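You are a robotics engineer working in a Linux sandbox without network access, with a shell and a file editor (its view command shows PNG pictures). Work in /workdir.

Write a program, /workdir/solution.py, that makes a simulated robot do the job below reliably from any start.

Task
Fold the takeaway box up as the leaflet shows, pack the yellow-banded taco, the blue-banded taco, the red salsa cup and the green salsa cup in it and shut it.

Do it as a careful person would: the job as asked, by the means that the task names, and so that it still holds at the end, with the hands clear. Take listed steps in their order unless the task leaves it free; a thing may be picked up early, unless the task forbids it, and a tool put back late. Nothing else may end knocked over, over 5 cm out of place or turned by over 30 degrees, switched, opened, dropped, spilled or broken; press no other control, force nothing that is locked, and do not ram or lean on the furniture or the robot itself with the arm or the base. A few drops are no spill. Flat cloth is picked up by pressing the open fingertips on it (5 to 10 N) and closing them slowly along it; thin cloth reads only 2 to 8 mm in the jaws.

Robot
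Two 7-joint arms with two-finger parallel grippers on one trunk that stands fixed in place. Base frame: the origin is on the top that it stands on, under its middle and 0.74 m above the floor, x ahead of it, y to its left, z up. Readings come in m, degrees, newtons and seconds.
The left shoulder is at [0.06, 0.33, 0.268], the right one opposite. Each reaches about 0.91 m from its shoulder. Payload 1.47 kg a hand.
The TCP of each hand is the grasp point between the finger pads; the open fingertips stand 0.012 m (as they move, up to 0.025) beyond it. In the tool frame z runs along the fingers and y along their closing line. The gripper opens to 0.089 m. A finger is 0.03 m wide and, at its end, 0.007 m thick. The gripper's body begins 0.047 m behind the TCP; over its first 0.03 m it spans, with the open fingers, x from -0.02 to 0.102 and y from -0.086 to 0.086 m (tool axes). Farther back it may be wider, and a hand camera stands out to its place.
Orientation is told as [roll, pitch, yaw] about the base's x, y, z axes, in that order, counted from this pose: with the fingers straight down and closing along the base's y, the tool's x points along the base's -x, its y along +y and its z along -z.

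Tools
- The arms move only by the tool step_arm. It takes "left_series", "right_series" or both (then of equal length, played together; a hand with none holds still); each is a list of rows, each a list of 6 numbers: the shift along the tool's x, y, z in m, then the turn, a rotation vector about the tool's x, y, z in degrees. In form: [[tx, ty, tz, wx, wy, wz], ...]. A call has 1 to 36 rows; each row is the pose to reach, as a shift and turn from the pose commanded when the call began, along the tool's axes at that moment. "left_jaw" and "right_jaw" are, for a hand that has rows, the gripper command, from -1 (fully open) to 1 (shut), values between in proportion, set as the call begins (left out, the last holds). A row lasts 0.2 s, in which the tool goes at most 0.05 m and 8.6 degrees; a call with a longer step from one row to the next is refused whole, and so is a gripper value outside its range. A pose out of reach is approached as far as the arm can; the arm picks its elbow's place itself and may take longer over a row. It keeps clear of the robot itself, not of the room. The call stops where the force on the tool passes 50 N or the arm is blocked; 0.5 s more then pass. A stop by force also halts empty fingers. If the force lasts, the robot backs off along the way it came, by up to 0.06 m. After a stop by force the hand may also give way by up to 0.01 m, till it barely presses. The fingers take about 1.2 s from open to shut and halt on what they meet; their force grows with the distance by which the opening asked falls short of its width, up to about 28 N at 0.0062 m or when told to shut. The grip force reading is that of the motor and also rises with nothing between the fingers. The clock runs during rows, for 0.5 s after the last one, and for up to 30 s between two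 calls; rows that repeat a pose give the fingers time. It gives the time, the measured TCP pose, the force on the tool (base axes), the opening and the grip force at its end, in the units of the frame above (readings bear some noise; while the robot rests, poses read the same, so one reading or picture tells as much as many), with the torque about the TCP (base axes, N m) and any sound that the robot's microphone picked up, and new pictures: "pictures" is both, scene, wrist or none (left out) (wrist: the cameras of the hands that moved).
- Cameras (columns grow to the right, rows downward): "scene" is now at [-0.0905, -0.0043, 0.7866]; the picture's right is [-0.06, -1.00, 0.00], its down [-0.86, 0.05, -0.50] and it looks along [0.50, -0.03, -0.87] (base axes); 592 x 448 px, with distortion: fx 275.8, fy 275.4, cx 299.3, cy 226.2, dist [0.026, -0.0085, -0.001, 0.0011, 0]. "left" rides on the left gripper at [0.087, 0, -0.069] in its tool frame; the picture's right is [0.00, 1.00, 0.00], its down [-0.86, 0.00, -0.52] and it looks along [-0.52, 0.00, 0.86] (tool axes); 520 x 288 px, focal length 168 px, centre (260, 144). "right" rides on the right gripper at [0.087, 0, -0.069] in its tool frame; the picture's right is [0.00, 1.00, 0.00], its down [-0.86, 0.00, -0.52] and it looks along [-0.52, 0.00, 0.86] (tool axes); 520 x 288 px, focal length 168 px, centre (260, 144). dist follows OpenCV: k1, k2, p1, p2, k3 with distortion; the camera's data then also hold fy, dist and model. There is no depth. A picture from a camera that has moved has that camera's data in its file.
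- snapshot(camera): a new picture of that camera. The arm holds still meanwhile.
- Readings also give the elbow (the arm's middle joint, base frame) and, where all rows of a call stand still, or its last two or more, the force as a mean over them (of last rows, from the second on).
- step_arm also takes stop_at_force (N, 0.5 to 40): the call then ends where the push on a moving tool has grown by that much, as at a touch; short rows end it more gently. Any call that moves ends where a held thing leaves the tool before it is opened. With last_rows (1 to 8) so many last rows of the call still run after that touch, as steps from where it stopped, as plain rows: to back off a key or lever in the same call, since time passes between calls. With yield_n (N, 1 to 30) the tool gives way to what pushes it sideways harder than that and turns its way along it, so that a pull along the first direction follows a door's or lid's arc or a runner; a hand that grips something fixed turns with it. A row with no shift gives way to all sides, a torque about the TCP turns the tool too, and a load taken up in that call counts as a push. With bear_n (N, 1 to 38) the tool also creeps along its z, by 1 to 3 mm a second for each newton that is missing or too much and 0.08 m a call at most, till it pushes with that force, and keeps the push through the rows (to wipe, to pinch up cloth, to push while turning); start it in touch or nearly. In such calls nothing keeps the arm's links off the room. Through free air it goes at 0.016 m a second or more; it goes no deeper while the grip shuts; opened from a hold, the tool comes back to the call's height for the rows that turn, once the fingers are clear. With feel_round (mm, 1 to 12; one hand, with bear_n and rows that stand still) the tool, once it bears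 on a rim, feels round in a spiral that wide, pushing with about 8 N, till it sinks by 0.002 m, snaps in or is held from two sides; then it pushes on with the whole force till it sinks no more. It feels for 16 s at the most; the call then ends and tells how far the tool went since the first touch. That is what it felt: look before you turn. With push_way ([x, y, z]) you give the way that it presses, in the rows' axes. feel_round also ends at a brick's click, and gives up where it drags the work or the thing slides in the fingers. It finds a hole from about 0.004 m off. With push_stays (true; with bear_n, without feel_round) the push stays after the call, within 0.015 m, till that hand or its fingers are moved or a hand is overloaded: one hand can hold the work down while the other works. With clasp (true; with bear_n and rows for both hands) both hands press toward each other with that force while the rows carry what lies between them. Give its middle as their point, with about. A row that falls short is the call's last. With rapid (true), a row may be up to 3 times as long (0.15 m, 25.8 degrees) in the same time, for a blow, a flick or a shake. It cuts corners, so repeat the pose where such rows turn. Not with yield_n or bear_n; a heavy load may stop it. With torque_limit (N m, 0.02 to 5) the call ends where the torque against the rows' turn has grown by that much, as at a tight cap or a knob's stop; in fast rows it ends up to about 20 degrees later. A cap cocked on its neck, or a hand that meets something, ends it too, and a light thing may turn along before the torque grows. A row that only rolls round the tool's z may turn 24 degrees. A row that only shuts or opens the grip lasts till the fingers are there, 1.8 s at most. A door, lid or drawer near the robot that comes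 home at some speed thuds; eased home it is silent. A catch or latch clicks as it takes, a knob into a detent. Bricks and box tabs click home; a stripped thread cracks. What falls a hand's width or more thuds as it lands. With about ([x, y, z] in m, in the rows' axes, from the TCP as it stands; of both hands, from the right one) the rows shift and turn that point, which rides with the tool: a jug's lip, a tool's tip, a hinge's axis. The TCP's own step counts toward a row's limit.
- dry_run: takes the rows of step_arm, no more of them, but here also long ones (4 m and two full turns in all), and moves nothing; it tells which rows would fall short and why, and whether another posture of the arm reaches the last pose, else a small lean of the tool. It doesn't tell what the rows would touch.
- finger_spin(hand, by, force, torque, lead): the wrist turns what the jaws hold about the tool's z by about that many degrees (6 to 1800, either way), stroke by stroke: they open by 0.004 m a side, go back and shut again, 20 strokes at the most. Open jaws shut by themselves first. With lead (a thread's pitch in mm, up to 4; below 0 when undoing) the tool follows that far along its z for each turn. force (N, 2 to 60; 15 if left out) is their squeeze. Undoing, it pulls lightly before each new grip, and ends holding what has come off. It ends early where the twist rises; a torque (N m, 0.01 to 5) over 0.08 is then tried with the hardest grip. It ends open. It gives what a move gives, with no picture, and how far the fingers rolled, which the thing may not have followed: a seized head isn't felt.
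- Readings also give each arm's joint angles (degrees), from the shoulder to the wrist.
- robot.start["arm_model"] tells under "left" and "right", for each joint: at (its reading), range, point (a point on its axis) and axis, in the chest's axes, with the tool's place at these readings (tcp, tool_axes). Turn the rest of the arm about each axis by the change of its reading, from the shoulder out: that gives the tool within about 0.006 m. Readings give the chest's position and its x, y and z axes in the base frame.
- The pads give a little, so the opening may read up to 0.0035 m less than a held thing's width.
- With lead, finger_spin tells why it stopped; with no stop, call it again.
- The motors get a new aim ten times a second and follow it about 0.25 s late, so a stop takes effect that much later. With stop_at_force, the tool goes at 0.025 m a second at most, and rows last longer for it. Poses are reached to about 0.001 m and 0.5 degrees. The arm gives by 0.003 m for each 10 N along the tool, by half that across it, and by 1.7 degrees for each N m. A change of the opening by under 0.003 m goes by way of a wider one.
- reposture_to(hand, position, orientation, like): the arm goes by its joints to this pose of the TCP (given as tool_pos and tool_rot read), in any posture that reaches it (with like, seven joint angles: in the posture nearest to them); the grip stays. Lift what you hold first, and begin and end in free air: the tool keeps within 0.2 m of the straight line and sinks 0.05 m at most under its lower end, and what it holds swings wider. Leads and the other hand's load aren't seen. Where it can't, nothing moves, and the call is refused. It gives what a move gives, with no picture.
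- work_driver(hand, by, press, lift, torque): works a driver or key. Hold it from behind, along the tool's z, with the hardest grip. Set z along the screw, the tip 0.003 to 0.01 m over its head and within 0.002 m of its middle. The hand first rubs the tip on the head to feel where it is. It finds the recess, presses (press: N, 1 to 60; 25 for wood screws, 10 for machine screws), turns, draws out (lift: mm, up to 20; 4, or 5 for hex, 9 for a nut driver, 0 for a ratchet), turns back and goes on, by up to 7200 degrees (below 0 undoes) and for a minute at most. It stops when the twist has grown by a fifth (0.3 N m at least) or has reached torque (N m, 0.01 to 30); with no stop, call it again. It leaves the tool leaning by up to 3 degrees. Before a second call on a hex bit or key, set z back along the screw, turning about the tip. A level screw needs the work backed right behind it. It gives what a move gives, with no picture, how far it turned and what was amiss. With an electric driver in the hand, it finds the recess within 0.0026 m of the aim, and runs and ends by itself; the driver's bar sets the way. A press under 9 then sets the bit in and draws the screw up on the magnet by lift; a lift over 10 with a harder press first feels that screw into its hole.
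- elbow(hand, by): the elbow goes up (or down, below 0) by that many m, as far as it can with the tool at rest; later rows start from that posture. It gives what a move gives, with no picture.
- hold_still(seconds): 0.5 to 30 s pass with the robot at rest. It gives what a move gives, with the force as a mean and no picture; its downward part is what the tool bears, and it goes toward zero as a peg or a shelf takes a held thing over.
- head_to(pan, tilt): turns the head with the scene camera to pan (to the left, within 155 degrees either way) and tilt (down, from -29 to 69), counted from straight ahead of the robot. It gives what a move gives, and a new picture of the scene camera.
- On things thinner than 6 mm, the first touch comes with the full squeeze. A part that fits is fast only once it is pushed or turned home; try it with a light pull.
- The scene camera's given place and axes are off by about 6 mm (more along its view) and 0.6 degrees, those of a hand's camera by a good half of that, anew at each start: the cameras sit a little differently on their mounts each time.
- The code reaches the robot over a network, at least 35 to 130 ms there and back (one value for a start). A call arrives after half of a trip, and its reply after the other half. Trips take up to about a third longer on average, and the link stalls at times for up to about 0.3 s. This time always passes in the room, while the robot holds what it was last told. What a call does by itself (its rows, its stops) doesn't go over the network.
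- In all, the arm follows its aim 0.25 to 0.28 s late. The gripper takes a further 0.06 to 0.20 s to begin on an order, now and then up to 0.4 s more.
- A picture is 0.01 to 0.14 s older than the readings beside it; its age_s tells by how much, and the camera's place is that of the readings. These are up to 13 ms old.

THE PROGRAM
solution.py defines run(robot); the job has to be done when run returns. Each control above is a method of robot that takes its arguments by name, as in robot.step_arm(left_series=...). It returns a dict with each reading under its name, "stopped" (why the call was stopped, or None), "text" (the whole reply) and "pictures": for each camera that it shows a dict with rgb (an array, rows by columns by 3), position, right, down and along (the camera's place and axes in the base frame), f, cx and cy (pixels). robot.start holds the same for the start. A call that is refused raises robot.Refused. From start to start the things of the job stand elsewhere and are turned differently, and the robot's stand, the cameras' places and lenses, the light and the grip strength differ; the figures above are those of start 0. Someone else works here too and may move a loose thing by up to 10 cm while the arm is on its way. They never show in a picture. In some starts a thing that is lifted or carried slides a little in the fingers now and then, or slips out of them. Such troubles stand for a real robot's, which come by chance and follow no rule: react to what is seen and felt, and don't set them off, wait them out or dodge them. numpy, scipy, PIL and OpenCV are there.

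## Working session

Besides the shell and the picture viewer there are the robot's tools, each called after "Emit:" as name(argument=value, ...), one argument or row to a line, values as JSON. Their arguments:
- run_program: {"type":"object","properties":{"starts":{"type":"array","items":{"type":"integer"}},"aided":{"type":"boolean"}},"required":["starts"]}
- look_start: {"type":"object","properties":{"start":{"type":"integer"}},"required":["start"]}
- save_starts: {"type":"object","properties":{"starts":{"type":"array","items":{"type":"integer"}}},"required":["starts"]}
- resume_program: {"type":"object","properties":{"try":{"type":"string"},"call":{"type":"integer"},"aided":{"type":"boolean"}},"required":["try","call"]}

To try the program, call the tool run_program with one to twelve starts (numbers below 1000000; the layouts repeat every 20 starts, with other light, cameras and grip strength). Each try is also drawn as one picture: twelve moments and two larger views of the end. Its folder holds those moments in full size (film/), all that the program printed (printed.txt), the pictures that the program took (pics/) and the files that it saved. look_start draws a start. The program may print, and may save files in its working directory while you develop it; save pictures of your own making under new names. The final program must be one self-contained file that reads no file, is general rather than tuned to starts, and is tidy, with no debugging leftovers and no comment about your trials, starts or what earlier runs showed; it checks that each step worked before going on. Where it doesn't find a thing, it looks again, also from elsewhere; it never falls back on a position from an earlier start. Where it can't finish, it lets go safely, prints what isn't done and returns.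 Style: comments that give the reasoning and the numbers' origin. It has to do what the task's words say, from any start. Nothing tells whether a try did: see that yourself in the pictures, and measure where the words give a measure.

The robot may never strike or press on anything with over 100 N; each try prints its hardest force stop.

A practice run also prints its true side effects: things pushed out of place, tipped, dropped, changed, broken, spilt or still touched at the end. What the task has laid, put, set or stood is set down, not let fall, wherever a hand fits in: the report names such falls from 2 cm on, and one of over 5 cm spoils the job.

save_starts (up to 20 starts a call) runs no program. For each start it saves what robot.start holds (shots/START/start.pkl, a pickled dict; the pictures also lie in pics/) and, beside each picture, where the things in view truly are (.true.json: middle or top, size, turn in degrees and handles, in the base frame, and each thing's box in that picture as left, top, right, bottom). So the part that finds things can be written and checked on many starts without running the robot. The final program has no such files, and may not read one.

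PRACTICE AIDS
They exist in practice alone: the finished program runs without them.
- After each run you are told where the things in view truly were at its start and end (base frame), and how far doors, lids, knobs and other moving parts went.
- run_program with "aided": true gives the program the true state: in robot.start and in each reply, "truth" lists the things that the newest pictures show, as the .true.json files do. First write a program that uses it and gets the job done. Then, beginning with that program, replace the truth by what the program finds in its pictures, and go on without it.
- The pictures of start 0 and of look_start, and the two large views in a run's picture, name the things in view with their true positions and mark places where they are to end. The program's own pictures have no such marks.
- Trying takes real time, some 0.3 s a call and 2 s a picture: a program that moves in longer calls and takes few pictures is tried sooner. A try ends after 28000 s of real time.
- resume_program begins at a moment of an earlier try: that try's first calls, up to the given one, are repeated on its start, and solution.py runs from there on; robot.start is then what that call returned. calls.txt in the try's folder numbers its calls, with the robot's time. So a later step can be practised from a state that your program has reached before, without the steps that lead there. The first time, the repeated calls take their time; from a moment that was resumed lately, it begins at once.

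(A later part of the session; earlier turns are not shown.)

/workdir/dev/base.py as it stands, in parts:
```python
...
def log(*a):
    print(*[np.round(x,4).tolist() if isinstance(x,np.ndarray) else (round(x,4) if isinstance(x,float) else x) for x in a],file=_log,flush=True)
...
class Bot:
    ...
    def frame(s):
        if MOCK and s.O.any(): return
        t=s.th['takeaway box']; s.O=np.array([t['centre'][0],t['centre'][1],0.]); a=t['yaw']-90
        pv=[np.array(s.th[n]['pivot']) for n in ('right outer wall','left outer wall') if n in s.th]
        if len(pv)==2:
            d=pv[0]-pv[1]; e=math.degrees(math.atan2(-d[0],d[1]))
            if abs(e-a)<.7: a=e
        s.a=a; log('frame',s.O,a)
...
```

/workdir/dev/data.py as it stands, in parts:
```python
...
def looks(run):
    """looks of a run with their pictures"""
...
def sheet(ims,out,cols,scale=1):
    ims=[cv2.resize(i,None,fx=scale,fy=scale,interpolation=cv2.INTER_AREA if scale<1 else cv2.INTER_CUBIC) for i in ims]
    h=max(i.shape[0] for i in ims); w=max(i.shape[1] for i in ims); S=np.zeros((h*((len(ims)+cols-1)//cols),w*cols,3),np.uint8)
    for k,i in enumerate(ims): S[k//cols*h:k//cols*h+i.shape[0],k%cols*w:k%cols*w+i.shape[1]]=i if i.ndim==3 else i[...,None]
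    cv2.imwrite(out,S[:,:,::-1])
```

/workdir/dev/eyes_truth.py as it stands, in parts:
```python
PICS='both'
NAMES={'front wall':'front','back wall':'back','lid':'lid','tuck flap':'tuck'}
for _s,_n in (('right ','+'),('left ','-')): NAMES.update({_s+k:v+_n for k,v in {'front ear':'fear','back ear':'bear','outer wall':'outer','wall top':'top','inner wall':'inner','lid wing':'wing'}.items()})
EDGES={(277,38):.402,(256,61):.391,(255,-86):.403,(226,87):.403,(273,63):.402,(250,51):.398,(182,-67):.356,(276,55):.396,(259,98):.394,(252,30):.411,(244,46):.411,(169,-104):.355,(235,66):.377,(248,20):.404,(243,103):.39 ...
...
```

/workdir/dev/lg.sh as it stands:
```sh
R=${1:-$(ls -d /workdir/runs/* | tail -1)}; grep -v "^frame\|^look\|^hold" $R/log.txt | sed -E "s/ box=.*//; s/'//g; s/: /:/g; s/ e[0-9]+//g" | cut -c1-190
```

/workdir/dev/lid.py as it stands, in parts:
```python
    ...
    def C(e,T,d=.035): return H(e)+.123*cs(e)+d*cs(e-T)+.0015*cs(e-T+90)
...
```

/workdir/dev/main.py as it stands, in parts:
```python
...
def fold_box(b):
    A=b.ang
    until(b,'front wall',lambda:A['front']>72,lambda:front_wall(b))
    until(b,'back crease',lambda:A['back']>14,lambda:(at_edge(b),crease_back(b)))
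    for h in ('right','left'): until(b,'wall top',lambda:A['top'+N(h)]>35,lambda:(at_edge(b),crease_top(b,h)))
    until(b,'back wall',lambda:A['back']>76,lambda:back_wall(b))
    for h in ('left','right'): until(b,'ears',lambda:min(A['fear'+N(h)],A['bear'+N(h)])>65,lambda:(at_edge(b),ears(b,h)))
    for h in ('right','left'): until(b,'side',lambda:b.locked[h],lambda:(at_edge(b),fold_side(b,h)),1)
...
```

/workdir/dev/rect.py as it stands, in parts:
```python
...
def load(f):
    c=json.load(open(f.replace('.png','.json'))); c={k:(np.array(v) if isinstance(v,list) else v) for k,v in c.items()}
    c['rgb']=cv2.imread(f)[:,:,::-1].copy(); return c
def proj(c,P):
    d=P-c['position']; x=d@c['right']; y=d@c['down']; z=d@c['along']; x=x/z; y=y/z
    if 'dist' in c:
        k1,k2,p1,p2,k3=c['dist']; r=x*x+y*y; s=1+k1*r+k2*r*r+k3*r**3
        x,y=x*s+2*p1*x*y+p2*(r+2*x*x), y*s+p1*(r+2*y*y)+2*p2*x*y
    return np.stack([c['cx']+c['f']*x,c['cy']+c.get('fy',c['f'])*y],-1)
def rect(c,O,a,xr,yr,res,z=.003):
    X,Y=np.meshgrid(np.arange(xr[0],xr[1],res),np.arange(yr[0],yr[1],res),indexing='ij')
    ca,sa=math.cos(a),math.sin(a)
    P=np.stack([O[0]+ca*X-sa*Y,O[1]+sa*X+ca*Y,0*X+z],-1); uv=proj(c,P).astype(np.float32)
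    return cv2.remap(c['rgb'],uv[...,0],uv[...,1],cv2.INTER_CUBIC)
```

View /tmp/a.png

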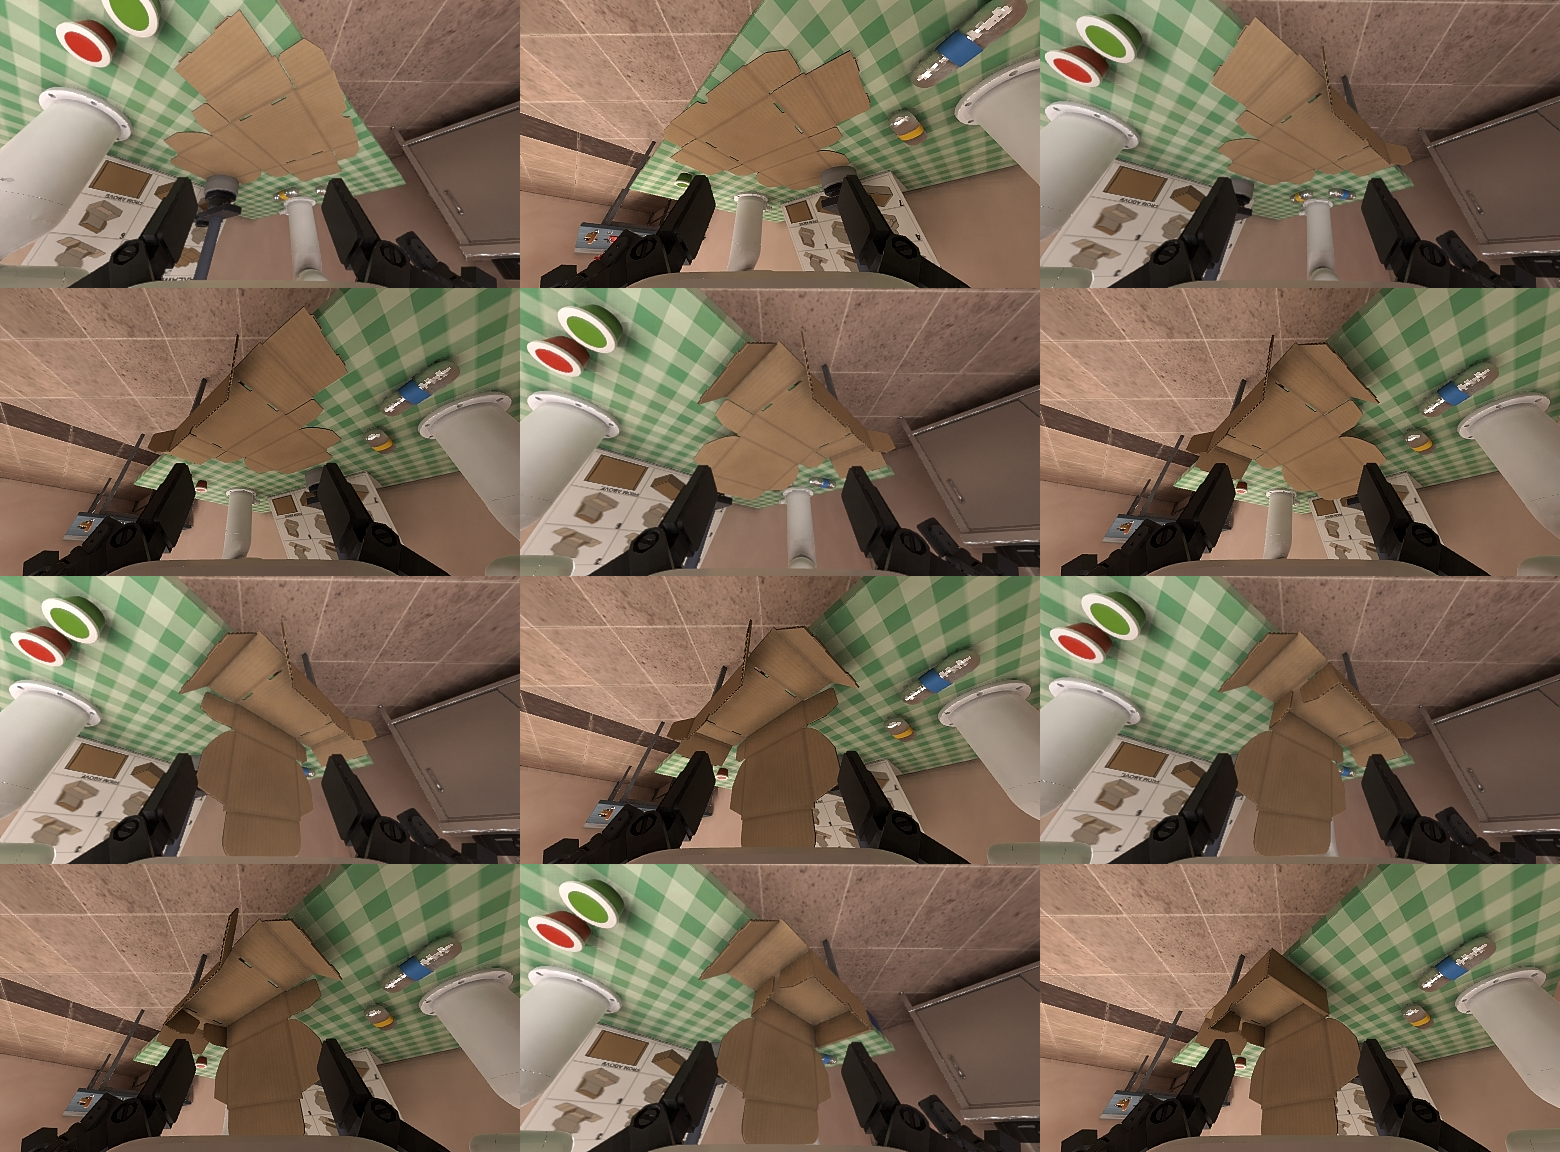

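```bash
cd /workdir; sh dev/lg.sh runs/067_start0 | awk '/==== red salsa cup 0/{p=1} /==== green/{p=0} p' | grep -v "^{" | cut -c1-200; python3 - <<'E'
import pickle,numpy as np
for r in ('067_start0','067_start8','067_start17','067_start6','064_start9'):
    L=pickle.load(open(f'/workdir/data/{r}/looks.pkl','rb')); last={}
    for i,l in enumerate(L):
        for t in l['truth']:
            if t['name'].endswith(('taco','cup')):
                c=np.array(t['centre'])
                if t['name'] in last and np.linalg.norm(c-last[t['name']])>.004: print(r,i,l['kind'][:5],t['name'][:6],last[t['name']],c,t['tilt'])
                last[t['name']]=c
E
```

```text
==== red salsa cup 0
grasp red salsa cup 20.0 0 20 0 0.0562
ask 0.0438 0.0456 1.1
ask 0.0408 0.0431 1.3
ask 0.0378 0.0395 1.1
ask 0.0348 0.0348 0.1
ask 0.0318 0.0316 0.0
ask 0.0288 0.0286 0.0
ask 0.0258 0.0255 0.0
ask 0.0228 0.0229 0.1
over t687.3 L[-29.0,41.9,100.5] F[0.4,0.5,-0.3] w54 
0.1
down t689.4 L[-27.9,42.9,21.4] F[-0.2,0.6,-0.2] w54 
[(yel, [-3.0, -59.0, 17.0], -1.0, 0), (blu, [-7.0, -20.0, 17.0], 179.0, 0), (red, [-139.0, 329.0, 20.0], 75.0, 77), (gre, [-39.0, 317.0, 15.0], -81.0, 0)]
==== red salsa cup 1
grasp red salsa cup 29.5 30 28 0 0.0401
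ask 0.0438 0.0479 13.1
lift t709.8 L[-137.9,330.0,28.6] F[0.1,0.2,0.1] w48 
12.6
over t718.4 L[-29.6,40.9,98.8] F[0.1,0.7,-0.3] w48 
13.0
down t720.4 L[-28.7,41.7,19.9] F[-0.5,0.2,0.2] w48 
[(yel, [-2.0, -59.0, 17.0], 0.0, 0), (blu, [-7.0, -20.0, 17.0], 180.0, 0), (red, [-30.0, 44.0, 23.0], 46.0, 77), (gre, [-40.0, 315.0, 15.0], -81.0, 0)]
067_start0 16 box yellow [ 0.093 -0.197  0.014] [ 0.34  -0.038  0.017] 0
067_start0 18 box blue-b [ 0.212 -0.279  0.014] [0.336 0.013 0.017] 0
067_start0 19 box yellow [ 0.34  -0.038  0.017] [ 0.34  -0.058  0.017] 0
067_start0 19 box blue-b [0.336 0.013 0.017] [ 0.336 -0.019  0.017] 0
067_start0 21 box red sa [0.233 0.344 0.015] [0.206 0.331 0.02 ] 77
067_start0 23 box red sa [0.206 0.331 0.02 ] [0.313 0.047 0.023] 77
067_start0 25 box green  [0.306 0.318 0.015] [0.364 0.045 0.018] 0
067_start8 16 box yellow [ 0.043 -0.164  0.014] [ 0.33  -0.038  0.017] 0
067_start8 18 box yellow [ 0.33  -0.038  0.017] [ 0.33  -0.043  0.017] 0
067_start8 18 box blue-b [ 0.303 -0.311  0.014] [0.327 0.014 0.017] 0
067_start8 19 box yellow [ 0.33  -0.043  0.017] [ 0.331 -0.055  0.017] 0
067_start8 19 box blue-b [0.327 0.014 0.017] [ 0.328 -0.017  0.017] 0
067_start8 21 box red sa [0.329 0.368 0.015] [0.303 0.045 0.018] 0
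067_start8 23 box green  [0.2   0.377 0.015] [0.357 0.043 0.018] 0
067_start8 27 box yellow [ 0.331 -0.057  0.017] [ 0.337 -0.06   0.017] 0
067_start8 27 box blue-b [ 0.328 -0.019  0.017] [ 0.335 -0.021  0.017] 0
067_start8 27 box red sa [0.302 0.043 0.018] [0.309 0.043 0.018] 0
067_start8 27 box green  [0.357 0.041 0.018] [0.364 0.04  0.018] 0
067_start17 16 box yellow [ 0.274 -0.207  0.014] [0.344 0.041 0.017] 0
067_start17 18 box yellow [0.344 0.041 0.017] [0.344 0.037 0.017] 0
067_start17 18 box blue-b [ 0.325 -0.338  0.014] [0.343 0.094 0.017] 0
067_start17 19 box yellow [0.344 0.037 0.017] [0.343 0.023 0.017] 0
067_start17 19 box blue-b [0.343 0.094 0.017] [0.343 0.062 0.017] 0
067_start17 21 box red sa [0.304 0.354 0.015] [0.318 0.123 0.018] 0
067_start17 23 box green  [0.215 0.402 0.015] [0.368 0.123 0.018] 0
067_start17 24 box yellow [0.343 0.023 0.017] [0.339 0.024 0.017] 0
067_start17 24 box blue-b [0.343 0.062 0.017] [0.338 0.063 0.017] 0
067_start17 24 box red sa [0.318 0.123 0.018] [0.312 0.123 0.018] 0
067_start17 26 box yellow [0.339 0.024 0.017] [0.327 0.024 0.017] 0
067_start17 26 box blue-b [0.338 0.063 0.017] [0.326 0.063 0.017] 0
067_start17 26 box red sa [0.313 0.124 0.018] [0.301 0.124 0.018] 0
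067_start17 26 box green  [0.365 0.123 0.018] [0.354 0.124 0.018] 0
067_start17 27 box yellow [0.327 0.024 0.017] [0.334 0.022 0.017] 0
067_start17 27 box blue-b [0.326 0.063 0.017] [0.333 0.062 0.017] 0
067_start17 27 box red sa [0.301 0.124 0.018] [0.307 0.124 0.018] 0
067_start17 27 box green  [0.354 0.124 0.018] [0.36  0.124 0.018] 0
064_start9 16 box yellow [ 0.269 -0.341  0.014] [ 0.343 -0.04   0.017] 0
064_start9 18 box blue-b [ 0.076 -0.187  0.014] [0.341 0.01  0.017] 0
064_start9 19 box yellow [ 0.344 -0.038  0.017] [ 0.344 -0.056  0.017] 0
064_start9 19 box blue-b [0.341 0.01  0.017] [ 0.34  -0.019  0.017] 0
064_start9 21 box red sa [0.239 0.415 0.015] [0.318 0.044 0.018] 0
064_start9 23 box green  [0.327 0.348 0.015] [0.369 0.044 0.018] 0
```

```bash
cd /workdir; cat > /tmp/t.py <<'E'
import sys; sys.path.insert(0,'/workdir/dev')
from data import *; from rect import *
import math
from scipy.spatial.transform import Rotation as Rot
exec(open('/workdir/dev/card.py').read())
def lc(im): f=np.log(cv2.GaussianBlur(im.astype(np.float32),(0,0),.6)+3); return np.dstack([f[...,0]-f[...,1],f[...,1]-f[...,2]])
ims=[]
for s in range(20):
    st=pickle.load(open(f'/workdir/shots/{s}/start.pkl','rb')); o=[]
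    for c in ('scene','left','right'):
        p=st['pictures'][c]; p={k:(np.array(v) if isinstance(v,list) else v) for k,v in p.items()}
        T=[t for f in glob.glob(f'/workdir/shots/{s}/pics/*.true.json') for t in (lambda j:j if isinstance(j,list) else j.get('things',[]))(json.load(open(f))) if t['name']=='takeaway box'][0]
        a=math.radians(T['yaw']-90); g=np.mgrid[-.1:.1:.004,-.13:.13:.004].reshape(2,-1).T
        P=np.c_[g@np.array([[math.cos(a),math.sin(a)],[-math.sin(a),math.cos(a)]])+T['centre'][:2],0*g[:,0]+.003]
        uv=proj(p,P).round().astype(int); H,W=p['rgb'].shape[:2]; ok=((P-p['position'])@p['along']>0)&(uv>=0).all(1)&(uv[:,0]<W)&(uv[:,1]<H)
        L=lc(p['rgb']); v=L[uv[ok,1],uv[ok,0]]; v=v[(v[:,0]>.15)&(v[:,1]>.3)]
        o.append(f"{c[0]} {np.round(np.median(v,0),2) if len(v)>100 else ''} {np.round(v.std(0),2) if len(v)>100 else ''}")
    print(s,*o)
E
python3 /tmp/t.py; python3 - <<'E'
import sys; sys.path.insert(0,'/workdir/dev')
from data import *
def lc(im): f=np.log(cv2.GaussianBlur(im.astype(np.float32),(0,0),.6)+3); return np.dstack([f[...,0]-f[...,1],f[...,1]-f[...,2]])
o=[]
for r,i,c in (('067_start8',12,'left'),('067_start17',26,'right'),('067_start6',3,'right')):
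    im=looks(r)[i]['pics'][c]['rgb']; L=lc(im)
    o+=[im,np.clip(L[...,0]*250+100,0,255).astype(np.uint8),np.clip(L[...,1]*300,0,255).astype(np.uint8)]
sheet(o,'/tmp/a.png',3)
E
```

```text
0 s [0.24 0.33] [0.01 0.01] l [0.24 0.31] [0.01 0.01] r  
1 s [0.25 0.37] [0.02 0.01] l [0.22 0.35] [0.01 0.01] r [0.21 0.35] [0.01 0.01]
2 s [0.28 0.35] [0.02 0.01] l [0.24 0.32] [0.02 0.01] r [0.22 0.31] [0.01 0.01]
3 s [0.24 0.32] [0.01 0.01] l   r [0.22 0.31] [0.01 0.01]
4 s [0.23 0.3 ] [0.01 0.01] l   r  
5 s [0.26 0.35] [0.01 0.01] l [0.27 0.33] [0.01 0.01] r [0.22 0.31] [0.01 0.01]
6 s [0.23 0.36] [0.01 0.01] l   r [0.22 0.36] [0.01 0.01]
7 s [0.23 0.39] [0.01 0.01] l [0.25 0.4 ] [0.01 0.01] r [0.22 0.37] [0.01 0.01]
8 s [0.27 0.4 ] [0.01 0.01] l [0.22 0.36] [0.01 0.01] r [0.25 0.4 ] [0.01 0.01]
9 s [0.19 0.34] [0.01 0.01] l [0.21 0.31] [0.01 0.01] r [0.23 0.32] [0.01 0.02]
10 s [0.19 0.33] [0.01 0.01] l [0.22 0.32] [0.01 0.01] r [0.19 0.32] [0.01 0.01]
11 s [0.23 0.31] [0.01 0.01] l   r [0.22 0.31] [0.01 0.01]
12 s [0.26 0.36] [0.02 0.01] l [0.24 0.36] [0.01 0.01] r [0.24 0.34] [0.01 0.01]
13 s [0.25 0.35] [0.01 0.01] l [0.26 0.34] [0.01 0.01] r [0.26 0.34] [0.01 0.01]
14 s [0.26 0.36] [0.02 0.01] l   r [0.24 0.34] [0.01 0.01]
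15 s [0.25 0.37] [0.01 0.01] l   r [0.24 0.38] [0.01 0.02]
16 s [0.18 0.31] [0.01 0.01] l [0.23 0.31] [0.01 0.01] r [0.21 0.33] [0.01 0.01]
17 s [0.22 0.33] [0.01 0.01] l   r [0.26 0.35] [0.01 0.01]
18 s [0.2  0.35] [0.01 0.01] l [0.21 0.35] [0.01 0.01] r [0.2  0.35] [0.01 0.01]
19 s [0.26 0.35] [0.02 0.01] l [0.23 0.31] [0.01 0.01] r [0.22 0.32] [0.01 0.01]
```

View /tmp/a.png

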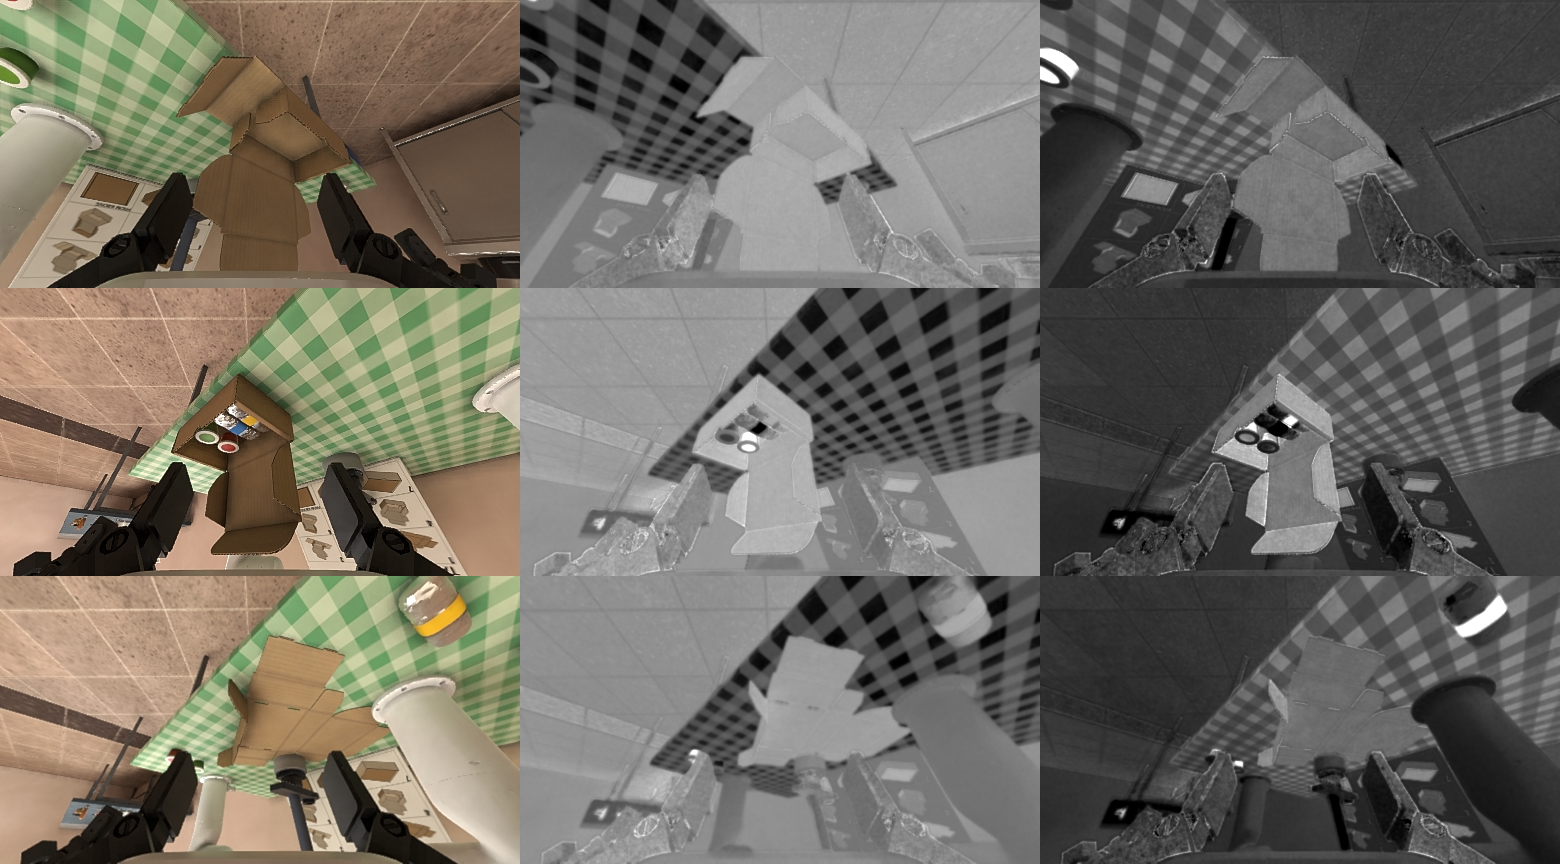

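```bash
cd /workdir; python3 - <<'E'
import sys; sys.path.insert(0,'/workdir/dev')
from data import *; from rect import *
o=[]; r2=[]
for r in ('067_start0','067_start8','067_start17'):
    for l in looks(r):
        if l['kind'][-3:] in('aco','cup'):
            t=[t for t in l['truth'] if t['name']==l['kind']][0]; h='left' if t['centre'][1]>0 else 'right'; p=l['pics'][h]; p={k:(np.array(v) if isinstance(v,list) else v) for k,v in p.items()}
            o.append(p['rgb']); r2.append(rect(p,t['centre'],math.radians(t['yaw']),(-.07,.07),(-.05,.05),.0005,z=.03 if 'cup' in t['name'] else .02))
            if r=='067_start0': print(t)
sheet(o[:6],'/tmp/a.png',3); sheet(r2,'/tmp/b.png',7)
A=cv2.imread('/tmp/a.png');B=cv2.imread('/tmp/b.png'); B=np.pad(B,((0,0),(0,A.shape[1]-B.shape[1]),(0,0))); cv2.imwrite('/tmp/a.png',np.vstack([A,B]))
E
```

```text
{'name': 'yellow-banded taco', 'centre': [0.093, -0.197, 0.014], 'size': [0.104, 0.039, 0.028], 'yaw': 5.0, 'tilt': 0, 'foot_top_z': [0.0, 0.028]}
{'name': 'blue-banded taco', 'centre': [0.212, -0.279, 0.014], 'size': [0.104, 0.039, 0.028], 'yaw': 111.0, 'tilt': 0, 'foot_top_z': [0.0, 0.028]}
{'name': 'red salsa cup', 'centre': [0.233, 0.344, 0.015], 'size': [0.046, 0.044, 0.03], 'yaw': 48.0, 'tilt': 0, 'foot_top_z': [0.0, 0.03]}
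{'name': 'red salsa cup', 'centre': [0.206, 0.331, 0.02], 'size': [0.046, 0.044, 0.03], 'yaw': 75.0, 'tilt': 77, 'foot_top_z': [-0.015, 0.054]}
{'name': 'green salsa cup', 'centre': [0.306, 0.318, 0.015], 'size': [0.046, 0.044, 0.03], 'yaw': -81.0, 'tilt': 0, 'foot_top_z': [0.0, 0.03]}
```

View /tmp/a.png

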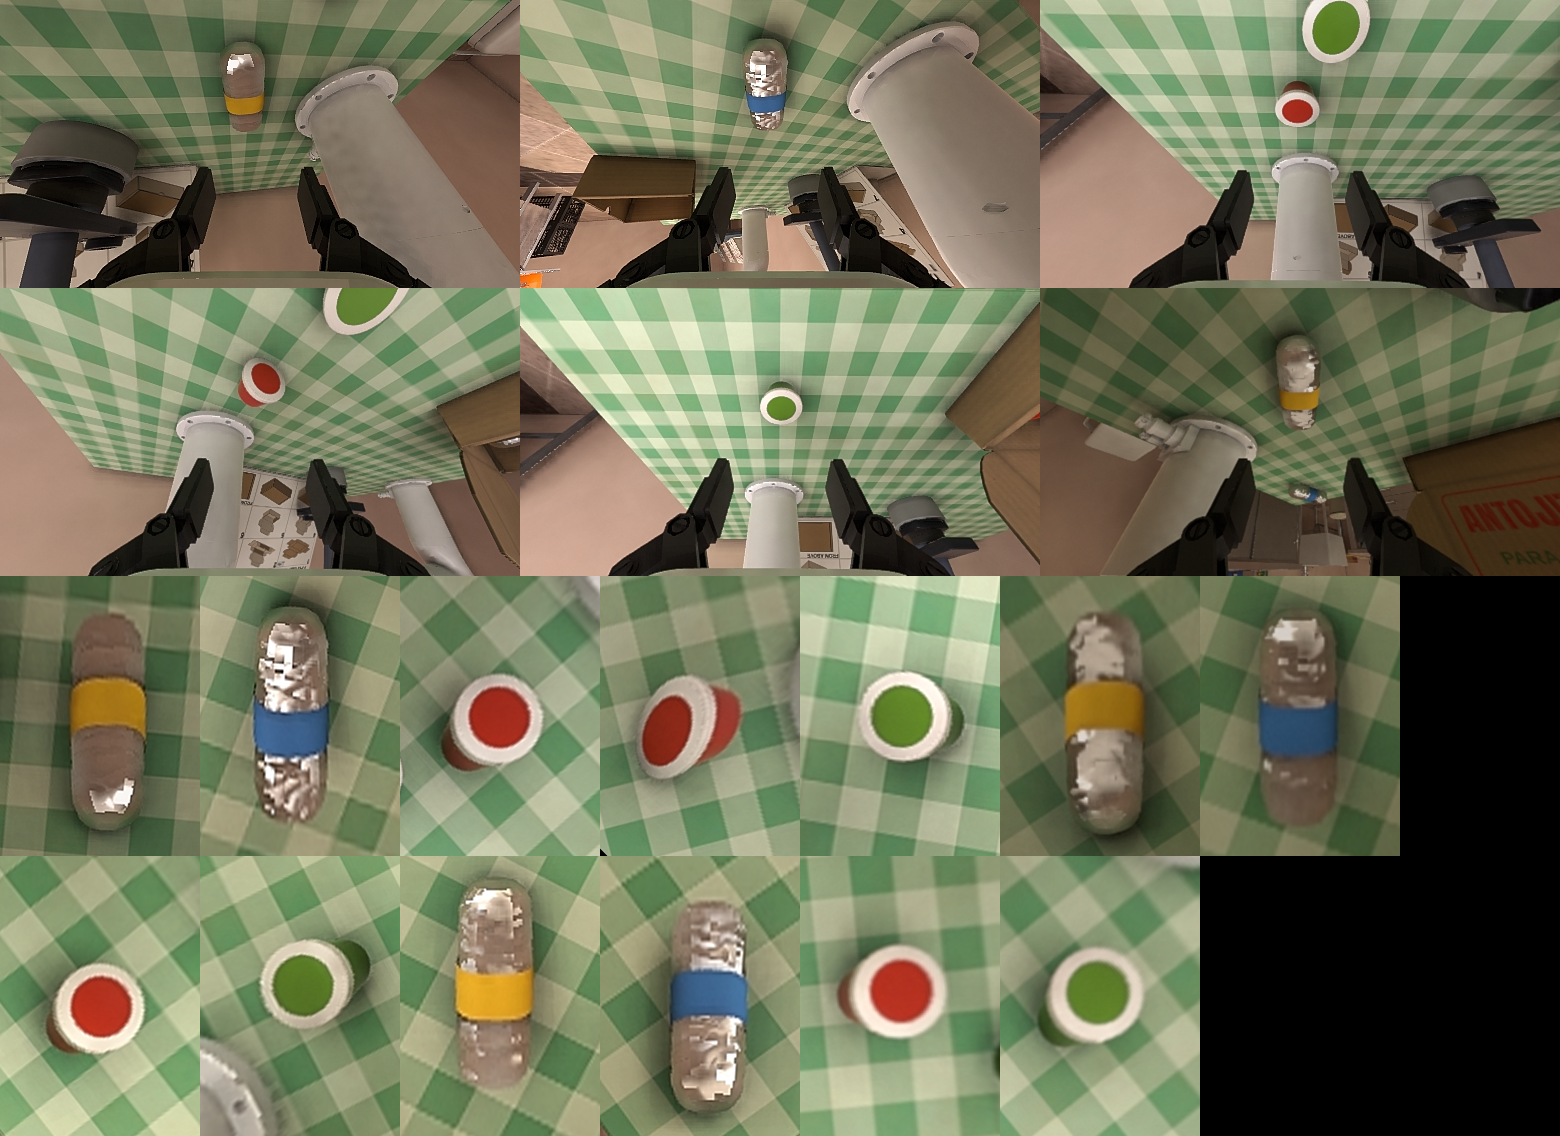

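```bash
mkdir -p /workdir/src; cd /workdir/src; cat > 00_head.py <<'E'
"""Fold a takeaway box from its flat blank, pack two tacos and two salsa cups, and shut it.

Order of the work, as on the leaflet: front and back wall up, their ears in, each side wall up
and rolled over the ears till its tabs click, food in, the lid's wings in, lid down with its
flap tucked behind the front wall.

Card springs back by 45 to 70 degrees, so every crease is bent well past its place and held for
some seconds. A flat panel cannot be got at from above, so the blank is worked at the table's
edge, where a finger can come from below. After each step the hands draw back and a jointed
model of the card is fitted to the pictures; it gives the box's place and every fold's angle.

Lengths are in m and angles in degrees unless said otherwise. The box frame has its origin in
the middle of the box's floor, X toward the front wall, Y to the left and Z up.
"""
import math
import re

import cv2
import numpy as np
from scipy.spatial import cKDTree
from scipy.spatial.transform import Rotation

HANDS = ('left', 'right')
SIDE = {'left': 1, 'right': -1}
OTHER = {'left': 'right', 'right': 'left'}


class GiveUp(Exception):
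    """The job cannot be carried on."""


def unit(vector):
    return np.asarray(vector, float) / np.linalg.norm(vector)


def heading(angle):
    """Cosine and sine of an angle."""
    return np.array([math.cos(math.radians(angle)), math.sin(math.radians(angle))])


def turned(rotation_vector):
    """Matrix (or matrices) of a rotation vector in degrees."""
    return Rotation.from_rotvec(rotation_vector, degrees=True).as_matrix()


def wrapped(angle, period=360):
    return (angle + period / 2) % period - period / 2


E
cat > 10_card.py <<'E'
# ---------------------------------------------------------------------------- the card

HALF_THICK = 0.0015  # the card is 3 mm thick; creases lie in its middle plane


def blank_panels():
    """name: (parent, point on the crease, direction away from the parent, outline), in mm.

    The outlines are those of the flat blank in the box frame, measured in top views of it.
    """
    def both(half):
        return half + [(x, -y) for x, y in half[::-1]]

    panels = {
        'floor': (None, None, None, both([(64, 98.3), (-64, 98.3)])),
        'front': ('floor', (64, 0), (1, 0), both([(64, 95), (121.3, 95)])),
        'back': ('floor', (-64, 0), (-1, 0), both([(-64, 95), (-122.5, 95)])),
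        'lid': ('back', (-122.5, 0), (-1, 0), both([(-122.5, 86.5), (-245.5, 86.5)])),
        'tuck': ('lid', (-245.5, 0), (-1, 0),
                 both([(-245.5, 84), (-279, 84), (-292, 79), (-297, 66)])),
    }
    one_side = {
        'outer': ('floor', [(64, 98.3), (64, 156.3), (-64, 156.3), (-64, 98.3)]),
        'rim': ('outer', [(61.5, 156.3), (61.5, 163.2), (-61.5, 163.2), (-61.5, 156.3)]),
        'inner': ('rim', [(61.5, 163.2), (58, 218.5), (-58, 218.5), (-61.5, 163.2)]),
        'front ear': ('front', [(67, 95), (69, 152), (104, 152), (118, 128), (121, 95)]),
        'back ear': ('back', [(-67, 95), (-69, 152), (-104, 152), (-118, 128), (-121, 95)]),
        'wing': ('lid', [(-126, 86.5), (-136, 108), (-160, 126), (-185, 135), (-221, 135),
                         (-239, 86.5)]),
    }
    for hand, s in SIDE.items():
        for name, (parent, outline) in one_side.items():
            parent = f'{hand} {parent}' if parent in one_side else parent
            panels[f'{hand} {name}'] = (parent, (0, outline[0][1] * s), (0, s),
                                        [(x, y * s) for x, y in outline])
    return panels


PANELS = blank_panels()
FOLDS = list(PANELS)[1:]
OUTLINES = {name: np.c_[panel[3], np.zeros(len(panel[3]))] / 1000
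            for name, panel in PANELS.items()}


def rim_points(outline, step):
    """Points along an outline, and the outline's direction at each."""
    points, ways = [], []
    for a, b in zip(outline, np.roll(outline, -1, 0)):
        count = max(1, round(np.linalg.norm(b - a) / step))
        points += [a + (b - a) * (i + 0.5) / count for i in range(count)]
        ways += [unit(b - a)] * count
    return np.array(points), np.array(ways)


def face_points(outline, step):
    """Points that cover a panel, its rim included."""
    flat = outline[:, :2].astype(np.float32)
    low, high = flat.min(0), flat.max(0)
    inside = [(x, y, 0) for x in np.arange(low[0], high[0], step)
              for y in np.arange(low[1], high[1], step)
              if cv2.pointPolygonTest(flat, (float(x), float(y)), False) > 0]
    return np.vstack([outline, rim_points(outline, step)[0]] + inside)


RIMS = {name: rim_points(outline, 0.004) for name, outline in OUTLINES.items()}
FACES = {name: face_points(outline, 0.008) for name, outline in OUTLINES.items()}


class Card(dict):
    """The box's place ('x', 'y', 'turn') and the angle of each fold (0 is flat, 90 is up)."""

    def __init__(self, values=()):
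        super().__init__(dict.fromkeys(['x', 'y', 'turn'] + FOLDS, 0.0))
        self.update(values)

    def but(self, changes):
        return Card({**self, **changes})

    @property
    def origin(self):
        return np.array([self['x'], self['y'], 0.0])

    @property
    def axes(self):
        return turned([0, 0, self['turn']])

    def to_box(self, point):
        return self.axes.T @ (point - self.origin)

    def to_base(self, point):
        return self.origin + self.axes @ point

    def frames(self):
        """For each panel the rotation and shift that take its flat outline to the base frame."""
        bends = turned([np.array([PANELS[n][2][1], -PANELS[n][2][0], 0]) * self[n] for n in FOLDS])
        frames = {'floor': (self.axes, self.origin + [0, 0, HALF_THICK])}
        for name, bend in zip(FOLDS, bends):
            rotation, shift = frames[PANELS[name][0]]
            crease = np.r_[PANELS[name][1], 0] / 1000
            frames[name] = (rotation @ bend, shift + rotation @ (crease - bend @ crease))
        return frames

    def cloud(self):
        """Points all over the card, in the base frame."""
        return np.vstack([FACES[n] @ rotation.T + shift
                          for n, (rotation, shift) in self.frames().items()])


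E
cat > 20_vision.py <<'E'
# ---------------------------------------------------------------------------- seeing the card

CARD_TINT = np.array([0.23, 0.34])  # ln(R/G) and ln(G/B) of lit card under neutral light


def ramp(values, middle, width):
    """A soft threshold, from -1 to 1."""
    return np.clip((values - middle) / width, -1, 1)


class Camera:
    """What is learnt about a camera: its error on the mount, and its colour cast."""

    def __init__(self, shift, tilt):
        self.error = np.zeros(6)  # shift and rotation vector in the camera's own axes
        self.doubt = np.repeat([shift, tilt], 3)
        self.cast = np.zeros(2)


class View:
    """One picture, with maps that tell card, cloth and hidden parts from one another."""

    def __init__(self, camera, picture):
        self.camera, self.picture = camera, picture
        self.rgb = picture['rgb'].astype(np.float32)
        self.axes = np.array([picture[k] for k in ('right', 'down', 'along')], float)
        self.focal = np.array([picture['f'], picture.get('fy', picture['f'])])
        self.centre = np.array([picture['cx'], picture['cy']])
        self.size = np.array(self.rgb.shape[1::-1])
        self.sort_pixels()

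    def sort_pixels(self):
        """Colour ratios do not change with shade, so the pixels are sorted by them.

        ln(R/G) is 0.15 or more on card and under 0 on the green and white cloth. ln(G/B) is
        0.3 or more on card, 0.2 on the floor and under 0.12 on the white robot. The fingers
        are nearly black. Where robot or fingers are, the card may be hidden.
        """
        logs = np.log(cv2.GaussianBlur(self.rgb, (0, 0), 0.6) + 3)
        self.red = logs[..., 0] - logs[..., 1] - np.float32(self.camera.cast[0])
        self.warm = logs[..., 1] - logs[..., 2] - np.float32(self.camera.cast[1])
        self.light = np.exp(logs.max(2))
        self.light /= np.median(self.light)
        hidden = (self.light < 0.36) | ((self.warm < 0.11) & (np.abs(self.red) < 0.11))
        hidden = cv2.morphologyEx(hidden.astype(np.uint8), cv2.MORPH_OPEN, np.ones((4, 4)))
        self.shown = 1 - cv2.dilate(hidden, np.ones((5, 5))).astype(np.float32)
        self.card = np.minimum(ramp(self.red, 0.08, 0.05), ramp(self.warm, 0.265, 0.04))
        self.card *= self.shown

    @property
    def place(self):
        return self.picture['position'] + self.camera.error[:3] @ self.axes

    def project(self, points):
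        """Pixels of base frame points. What lies behind the camera lands far outside."""
        seen = (points - self.place) @ (self.axes.T @ turned(self.camera.error[3:]))
        flat = np.clip(seen[..., :2] / np.maximum(seen[..., 2:], 0.01), -30, 30)
        if self.picture.get('dist') is not None:
            k1, k2, p1, p2, k3 = self.picture['dist']
            x, y = flat[..., 0], flat[..., 1]
            r = np.minimum(x * x + y * y, 2.5)  # the lens model holds only inside the picture
            grow = 1 + k1 * r + k2 * r ** 2 + k3 * r ** 3
            flat = np.stack([x * grow + 2 * p1 * x * y + p2 * (r + 2 * x * x),
                             y * grow + p1 * (r + 2 * y * y) + 2 * p2 * x * y], -1)
        return flat * self.focal + self.centre

    def card_faces(self, card):
        """Both faces of every panel as polygons in this picture."""
        faces = [(OUTLINES[name] + [0, 0, z]) @ rotation.T + shift
                 for name, (rotation, shift) in card.frames().items()
                 for z in (-HALF_THICK, HALF_THICK)]
        return np.split(self.project(np.vstack(faces)), np.cumsum([len(f) for f in faces[:-1]]))

    def paint(self, polygons):
        mask = np.zeros(self.size[::-1], np.uint8)
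        for polygon in polygons:
            cv2.fillPoly(mask, [np.round(polygon * 16).astype(np.int32)], 1, shift=4)
        return mask


def sample(image, pixels):
    """An image's values at an array (rows by columns by 2) of pixels; 0 outside it."""
    return cv2.remap(image, pixels.astype(np.float32), None, cv2.INTER_LINEAR)


def cover(views, card):
    """Pixels of card that the model covers, less the pixels of anything else that it covers."""
    return sum(cv2.mean(v.card * v.paint(v.card_faces(card)))[0] * v.size.prod() for v in views)


def outline_marks(view, card):
    """Points of the model's silhouette: panel, point on the blank, pixel, outward normal."""
    names, flats, places, ahead = [], [], [], []
    for name, (rotation, shift) in card.frames().items():
        points, ways = RIMS[name]
        both = np.stack([points - [0, 0, HALF_THICK], points + [0, 0, HALF_THICK]])
        names += [name] * len(points)
        flats.append(both)
        places.append(both @ rotation.T + shift)
        ahead.append((both[0] + 0.001 * ways) @ rotation.T + shift)
    flats, pixels = np.concatenate(flats, 1), view.project(np.concatenate(places, 1))
    along = view.project(np.vstack(ahead)) - pixels[0]
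    pace = np.linalg.norm(along, axis=1) + 1e-9
    normals = along[:, ::-1] * [1, -1] / pace[:, None]
    mask = view.paint(view.card_faces(card)).astype(np.float32)
    every, marks = np.arange(len(names)), []
    for outward in (normals, -normals):
        # Of the card's two faces the one that reaches farther out makes the silhouette.
        face = (pixels * outward).sum(-1).argmax(0)
        pixel = pixels[face, every]
        across = sample(mask, pixel[:, None] + outward[:, None] * np.array([-3, 1.8, 4])[:, None])
        keep = (across[:, 0] > 0.5) & (across[:, 1:].max(1) < 0.5) & (pace > 0.15)
        keep &= ((pixel > 5) & (pixel < view.size - 6)).all(1)
        marks.append((np.array(names)[keep], flats[face, every][keep], pixel[keep], outward[keep]))
    return [np.concatenate(part) for part in zip(*marks)]


def find_edges(view, pixels, normals, reach):
    """How far along each normal the card ends (NaN where it does not), and which are in sight."""
    steps = np.arange(-reach - 4, reach + 4.1, 0.5)
    lines = pixels[:, None] + normals[:, None] * steps[:, None]
    card, colour = sample(view.card, lines), sample(view.rgb, lines)
    # Three pixels of card followed by three of something else make a step of 1.
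    step = cv2.filter2D(card, -1, np.array([[1.0] * 6 + [0] * 3 + [-1.0] * 6]) / 12)
    best = 8 + (step - 0.25 * np.abs(steps) / reach)[:, 8:-8].argmax(1)
    rows = np.arange(len(pixels))
    # Colour ratios are blurred; the sharpest change of colour near by gives the exact place.
    slope = np.linalg.norm(np.gradient(colour, axis=1), axis=2)
    weights = (slope * np.exp(-((steps - steps[best][:, None]) / 2) ** 2)) ** 4 + 1e-9
    offsets = (weights * steps).sum(1) / weights.sum(1)
    in_sight = sample(view.shown, lines)[:, np.abs(steps) <= 3].min(1) > 0.5
    return np.where(step[rows, best] > 0.6, offsets, np.nan), in_sight


def fit_outline(views, card, doubt, cameras=(), reaches=(10, 7, 5, 3, 3, 2)):
    """Gauss-Newton fit of the model's silhouette to the card's edges in all views.

    doubt gives the values that are free, each with how far it may be off. The errors of the
    given cameras are fitted along with them. Returns the card, and the share of its outline
    in sight that has an edge within 1.5 pixels.
    """
    card, keys = Card(card), list(doubt)
    spread = np.concatenate([[doubt[k] for k in keys]] + [c.doubt for c in cameras])
    prior = np.concatenate([[card[k] for k in keys]] + [np.zeros(6) for c in cameras])
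    values = np.concatenate([[card[k] for k in keys]] + [c.error for c in cameras])

    def apply(values):
        card.update(zip(keys, values))
        for camera, error in zip(cameras, values[len(keys):].reshape(-1, 6)):
            camera.error = error

    def misses(values, matches):
        apply(values)
        frames, out = card.frames(), []
        rotations, shifts = (np.array(part) for part in zip(*frames.values()))
        for view, panel, flats, targets, normals in matches:
            points = np.einsum('nij,nj->ni', rotations[panel], flats) + shifts[panel]
            out.append(((view.project(points) - targets) * normals).sum(1))
        return np.concatenate(out)

    agreed = 0.0
    for reach in reaches:
        matches, in_sight = [], 0
        for view in views:
            names, flats, pixels, normals = outline_marks(view, card)
            if len(names):
                offsets, shown = find_edges(view, pixels, normals, reach)
                found = np.isfinite(offsets)
                panel = np.array([list(PANELS).index(name) for name in names])
                targets = pixels + normals * offsets[:, None]
                matches.append((view, *(a[found] for a in (panel, flats, targets, normals))))
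                in_sight += (shown | found).sum()
        if in_sight < 50:
            return card, 0.0
        miss = misses(values, matches)
        slopes = np.array([misses(values + nudge, matches) - miss
                           for nudge in np.diag(spread * 0.01)]).T / 0.01
        change = np.zeros(len(values))
        for _ in range(4):
            # Neighbouring marks share their errors, so each counts as good to 2 pixels only.
            weights = 0.25 / (1 + ((miss + slopes @ change) / (0.35 * reach)) ** 2)
            change = -np.linalg.solve((slopes.T * weights) @ slopes + np.eye(len(values)),
                                      slopes.T @ (weights * miss) + (values - prior) / spread)
        values = values + change * spread
        agreed = (np.abs(misses(values, matches)) < 1.5).sum() / in_sight
    return card, agreed


E
cat > /workdir/dev/vt.py <<'E'
import sys,time; sys.path.insert(0,'/workdir/dev')
from data import *
for f in sorted(glob.glob('/workdir/src/[0-2]*.py')): exec(compile(open(f).read(),f,'exec'))
OLD={'front':'front','back':'back','lid':'lid','tuck':'tuck'}
for h,n in (('left','+'),('right','-')): OLD.update({k+n:f'{h} {v}' for k,v in {'fear':'front ear','bear':'back ear','outer':'outer','top':'rim','inner':'inner','wing':'wing'}.items()})
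TN={'front wall':'front','back wall':'back','lid':'lid','tuck flap':'tuck'}
for t,h in (('right','left'),('left','right')): TN.update({f'{t} {k}':f'{h} {v}' for k,v in {'front ear':'front ear','back ear':'back ear','outer wall':'outer','wall top':'rim','inner wall':'inner','lid wing':'wing'}.items()})
def true_card(truth,old):
    T={t['name'].replace('takeaway box ',''):t for t in truth}; c=Card(old); seen=set()
    if 'takeaway box' in T:
        t=T['takeaway box']; c['x'],c['y']=t['centre'][:2]; c['turn']=t['yaw']-90
        pv=[np.array(T[n]['pivot']) for n in ('right outer wall','left outer wall') if n in T]
        if len(pv)==2:
            d=pv[0]-pv[1]; e=math.degrees(math.atan2(-d[0],d[1]))
            if abs(e-c['turn'])<.7: c['turn']=(e+c['turn'])/2
    for n,t in T.items():
        if n in TN: c[TN[n]]=t['now']; seen.add(TN[n])
        if 'back ear' in n and 'back wall' not in T: s=1 if 'left' in n else -1; c['back']=math.degrees(math.atan2(t['axis'][2]*s,(c.axes.T@t['axis'])[0]*-s)); seen.add('back')
    return c,seen
def draw(v,card,marks=True):
    im=cv2.resize(v.picture['rgb'],None,fx=2,fy=2,interpolation=cv2.INTER_CUBIC)
    if marks:
        n,f,p,nm=outline_marks(v,card); o,s=find_edges(v,p,nm,3)
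        for pp,oo,ss in zip(p,o,s): cv2.circle(im,tuple(np.round((pp*2+.5)*4).astype(int)),4,(0,0,255) if abs(oo)<1.5 else (255,0,0) if ss else (255,255,0),-1,shift=2)
    return im
def cams(): return {'left':Camera(.003,.3),'right':Camera(.003,.3),'scene':Camera(.006,.5)}
E
cat > /tmp/t.py <<'E'
exec(open('/workdir/dev/vt.py').read())
np.set_printoptions(precision=2,suppress=True,linewidth=150)
for r in ('067_start0','067_start8','067_start17','067_start6'):
    L=looks(r); C=cams(); V=[View(C[c],p) for l in L[:3] for c,p in l['pics'].items()]
    T,_=true_card(L[0]['truth'],{}); t0=time.time()
    c,q=fit_outline(V,T,{'x':.02,'y':.02,'turn':5},list(C.values()))
    print(r,q,np.array([(c['x']-T['x'])*1000,(c['y']-T['y'])*1000,c['turn']-T['turn']]),time.time()-t0)
    for k,x in C.items(): print('  ',k,x.error*[1e3,1e3,1e3,1,1,1])
sheet([draw(V[i],c) for i in (1,2,4,5,7,8)],'/tmp/a.png',2,.8)
E
python3 /tmp/t.py
```

```text
067_start0 0.9418496752242499 [ 1.1   0.57 -0.03] 1.9620497226715088
   left [ 1.49  0.25 -1.45 -0.15  0.19 -0.55]
   right [ 2.29  0.53 -2.31  0.21  0.18  0.04]
   scene [-0.47  4.85 -5.19  0.3   0.17 -0.13]
067_start8 0.935267175572519 [-0.43  0.26 -0.1 ] 1.6350510120391846
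   left [ 4.23  2.47 -0.58 -0.13 -0.06 -0.13]
   right [ 1.05  0.45  5.28  0.31 -0.27  0.39]
   scene [ 2.94  0.36  4.58  0.2  -0.21  0.63]
067_start17 0.9547581903276131 [1.63 0.66 0.12] 1.7979402542114258
   left [-0.02 -0.85  3.33  0.05 -0.34 -0.38]
   right [ 1.92  2.43  3.44 -0.14  0.22 -0.24]
   scene [ 7.11  3.4   5.62  0.02  0.31 -0.67]
067_start6 0.9307585247042449 [ 0.69 -1.3   0.12] 1.527143955230713
   left [  2.53   0.67 -10.09  -0.01  -0.    -0.41]
   right [ 0.3   2.06 -0.37  0.04 -0.07  0.17]
   scene [ 0.59  2.31 -2.04 -0.36 -0.45 -0.38]
```

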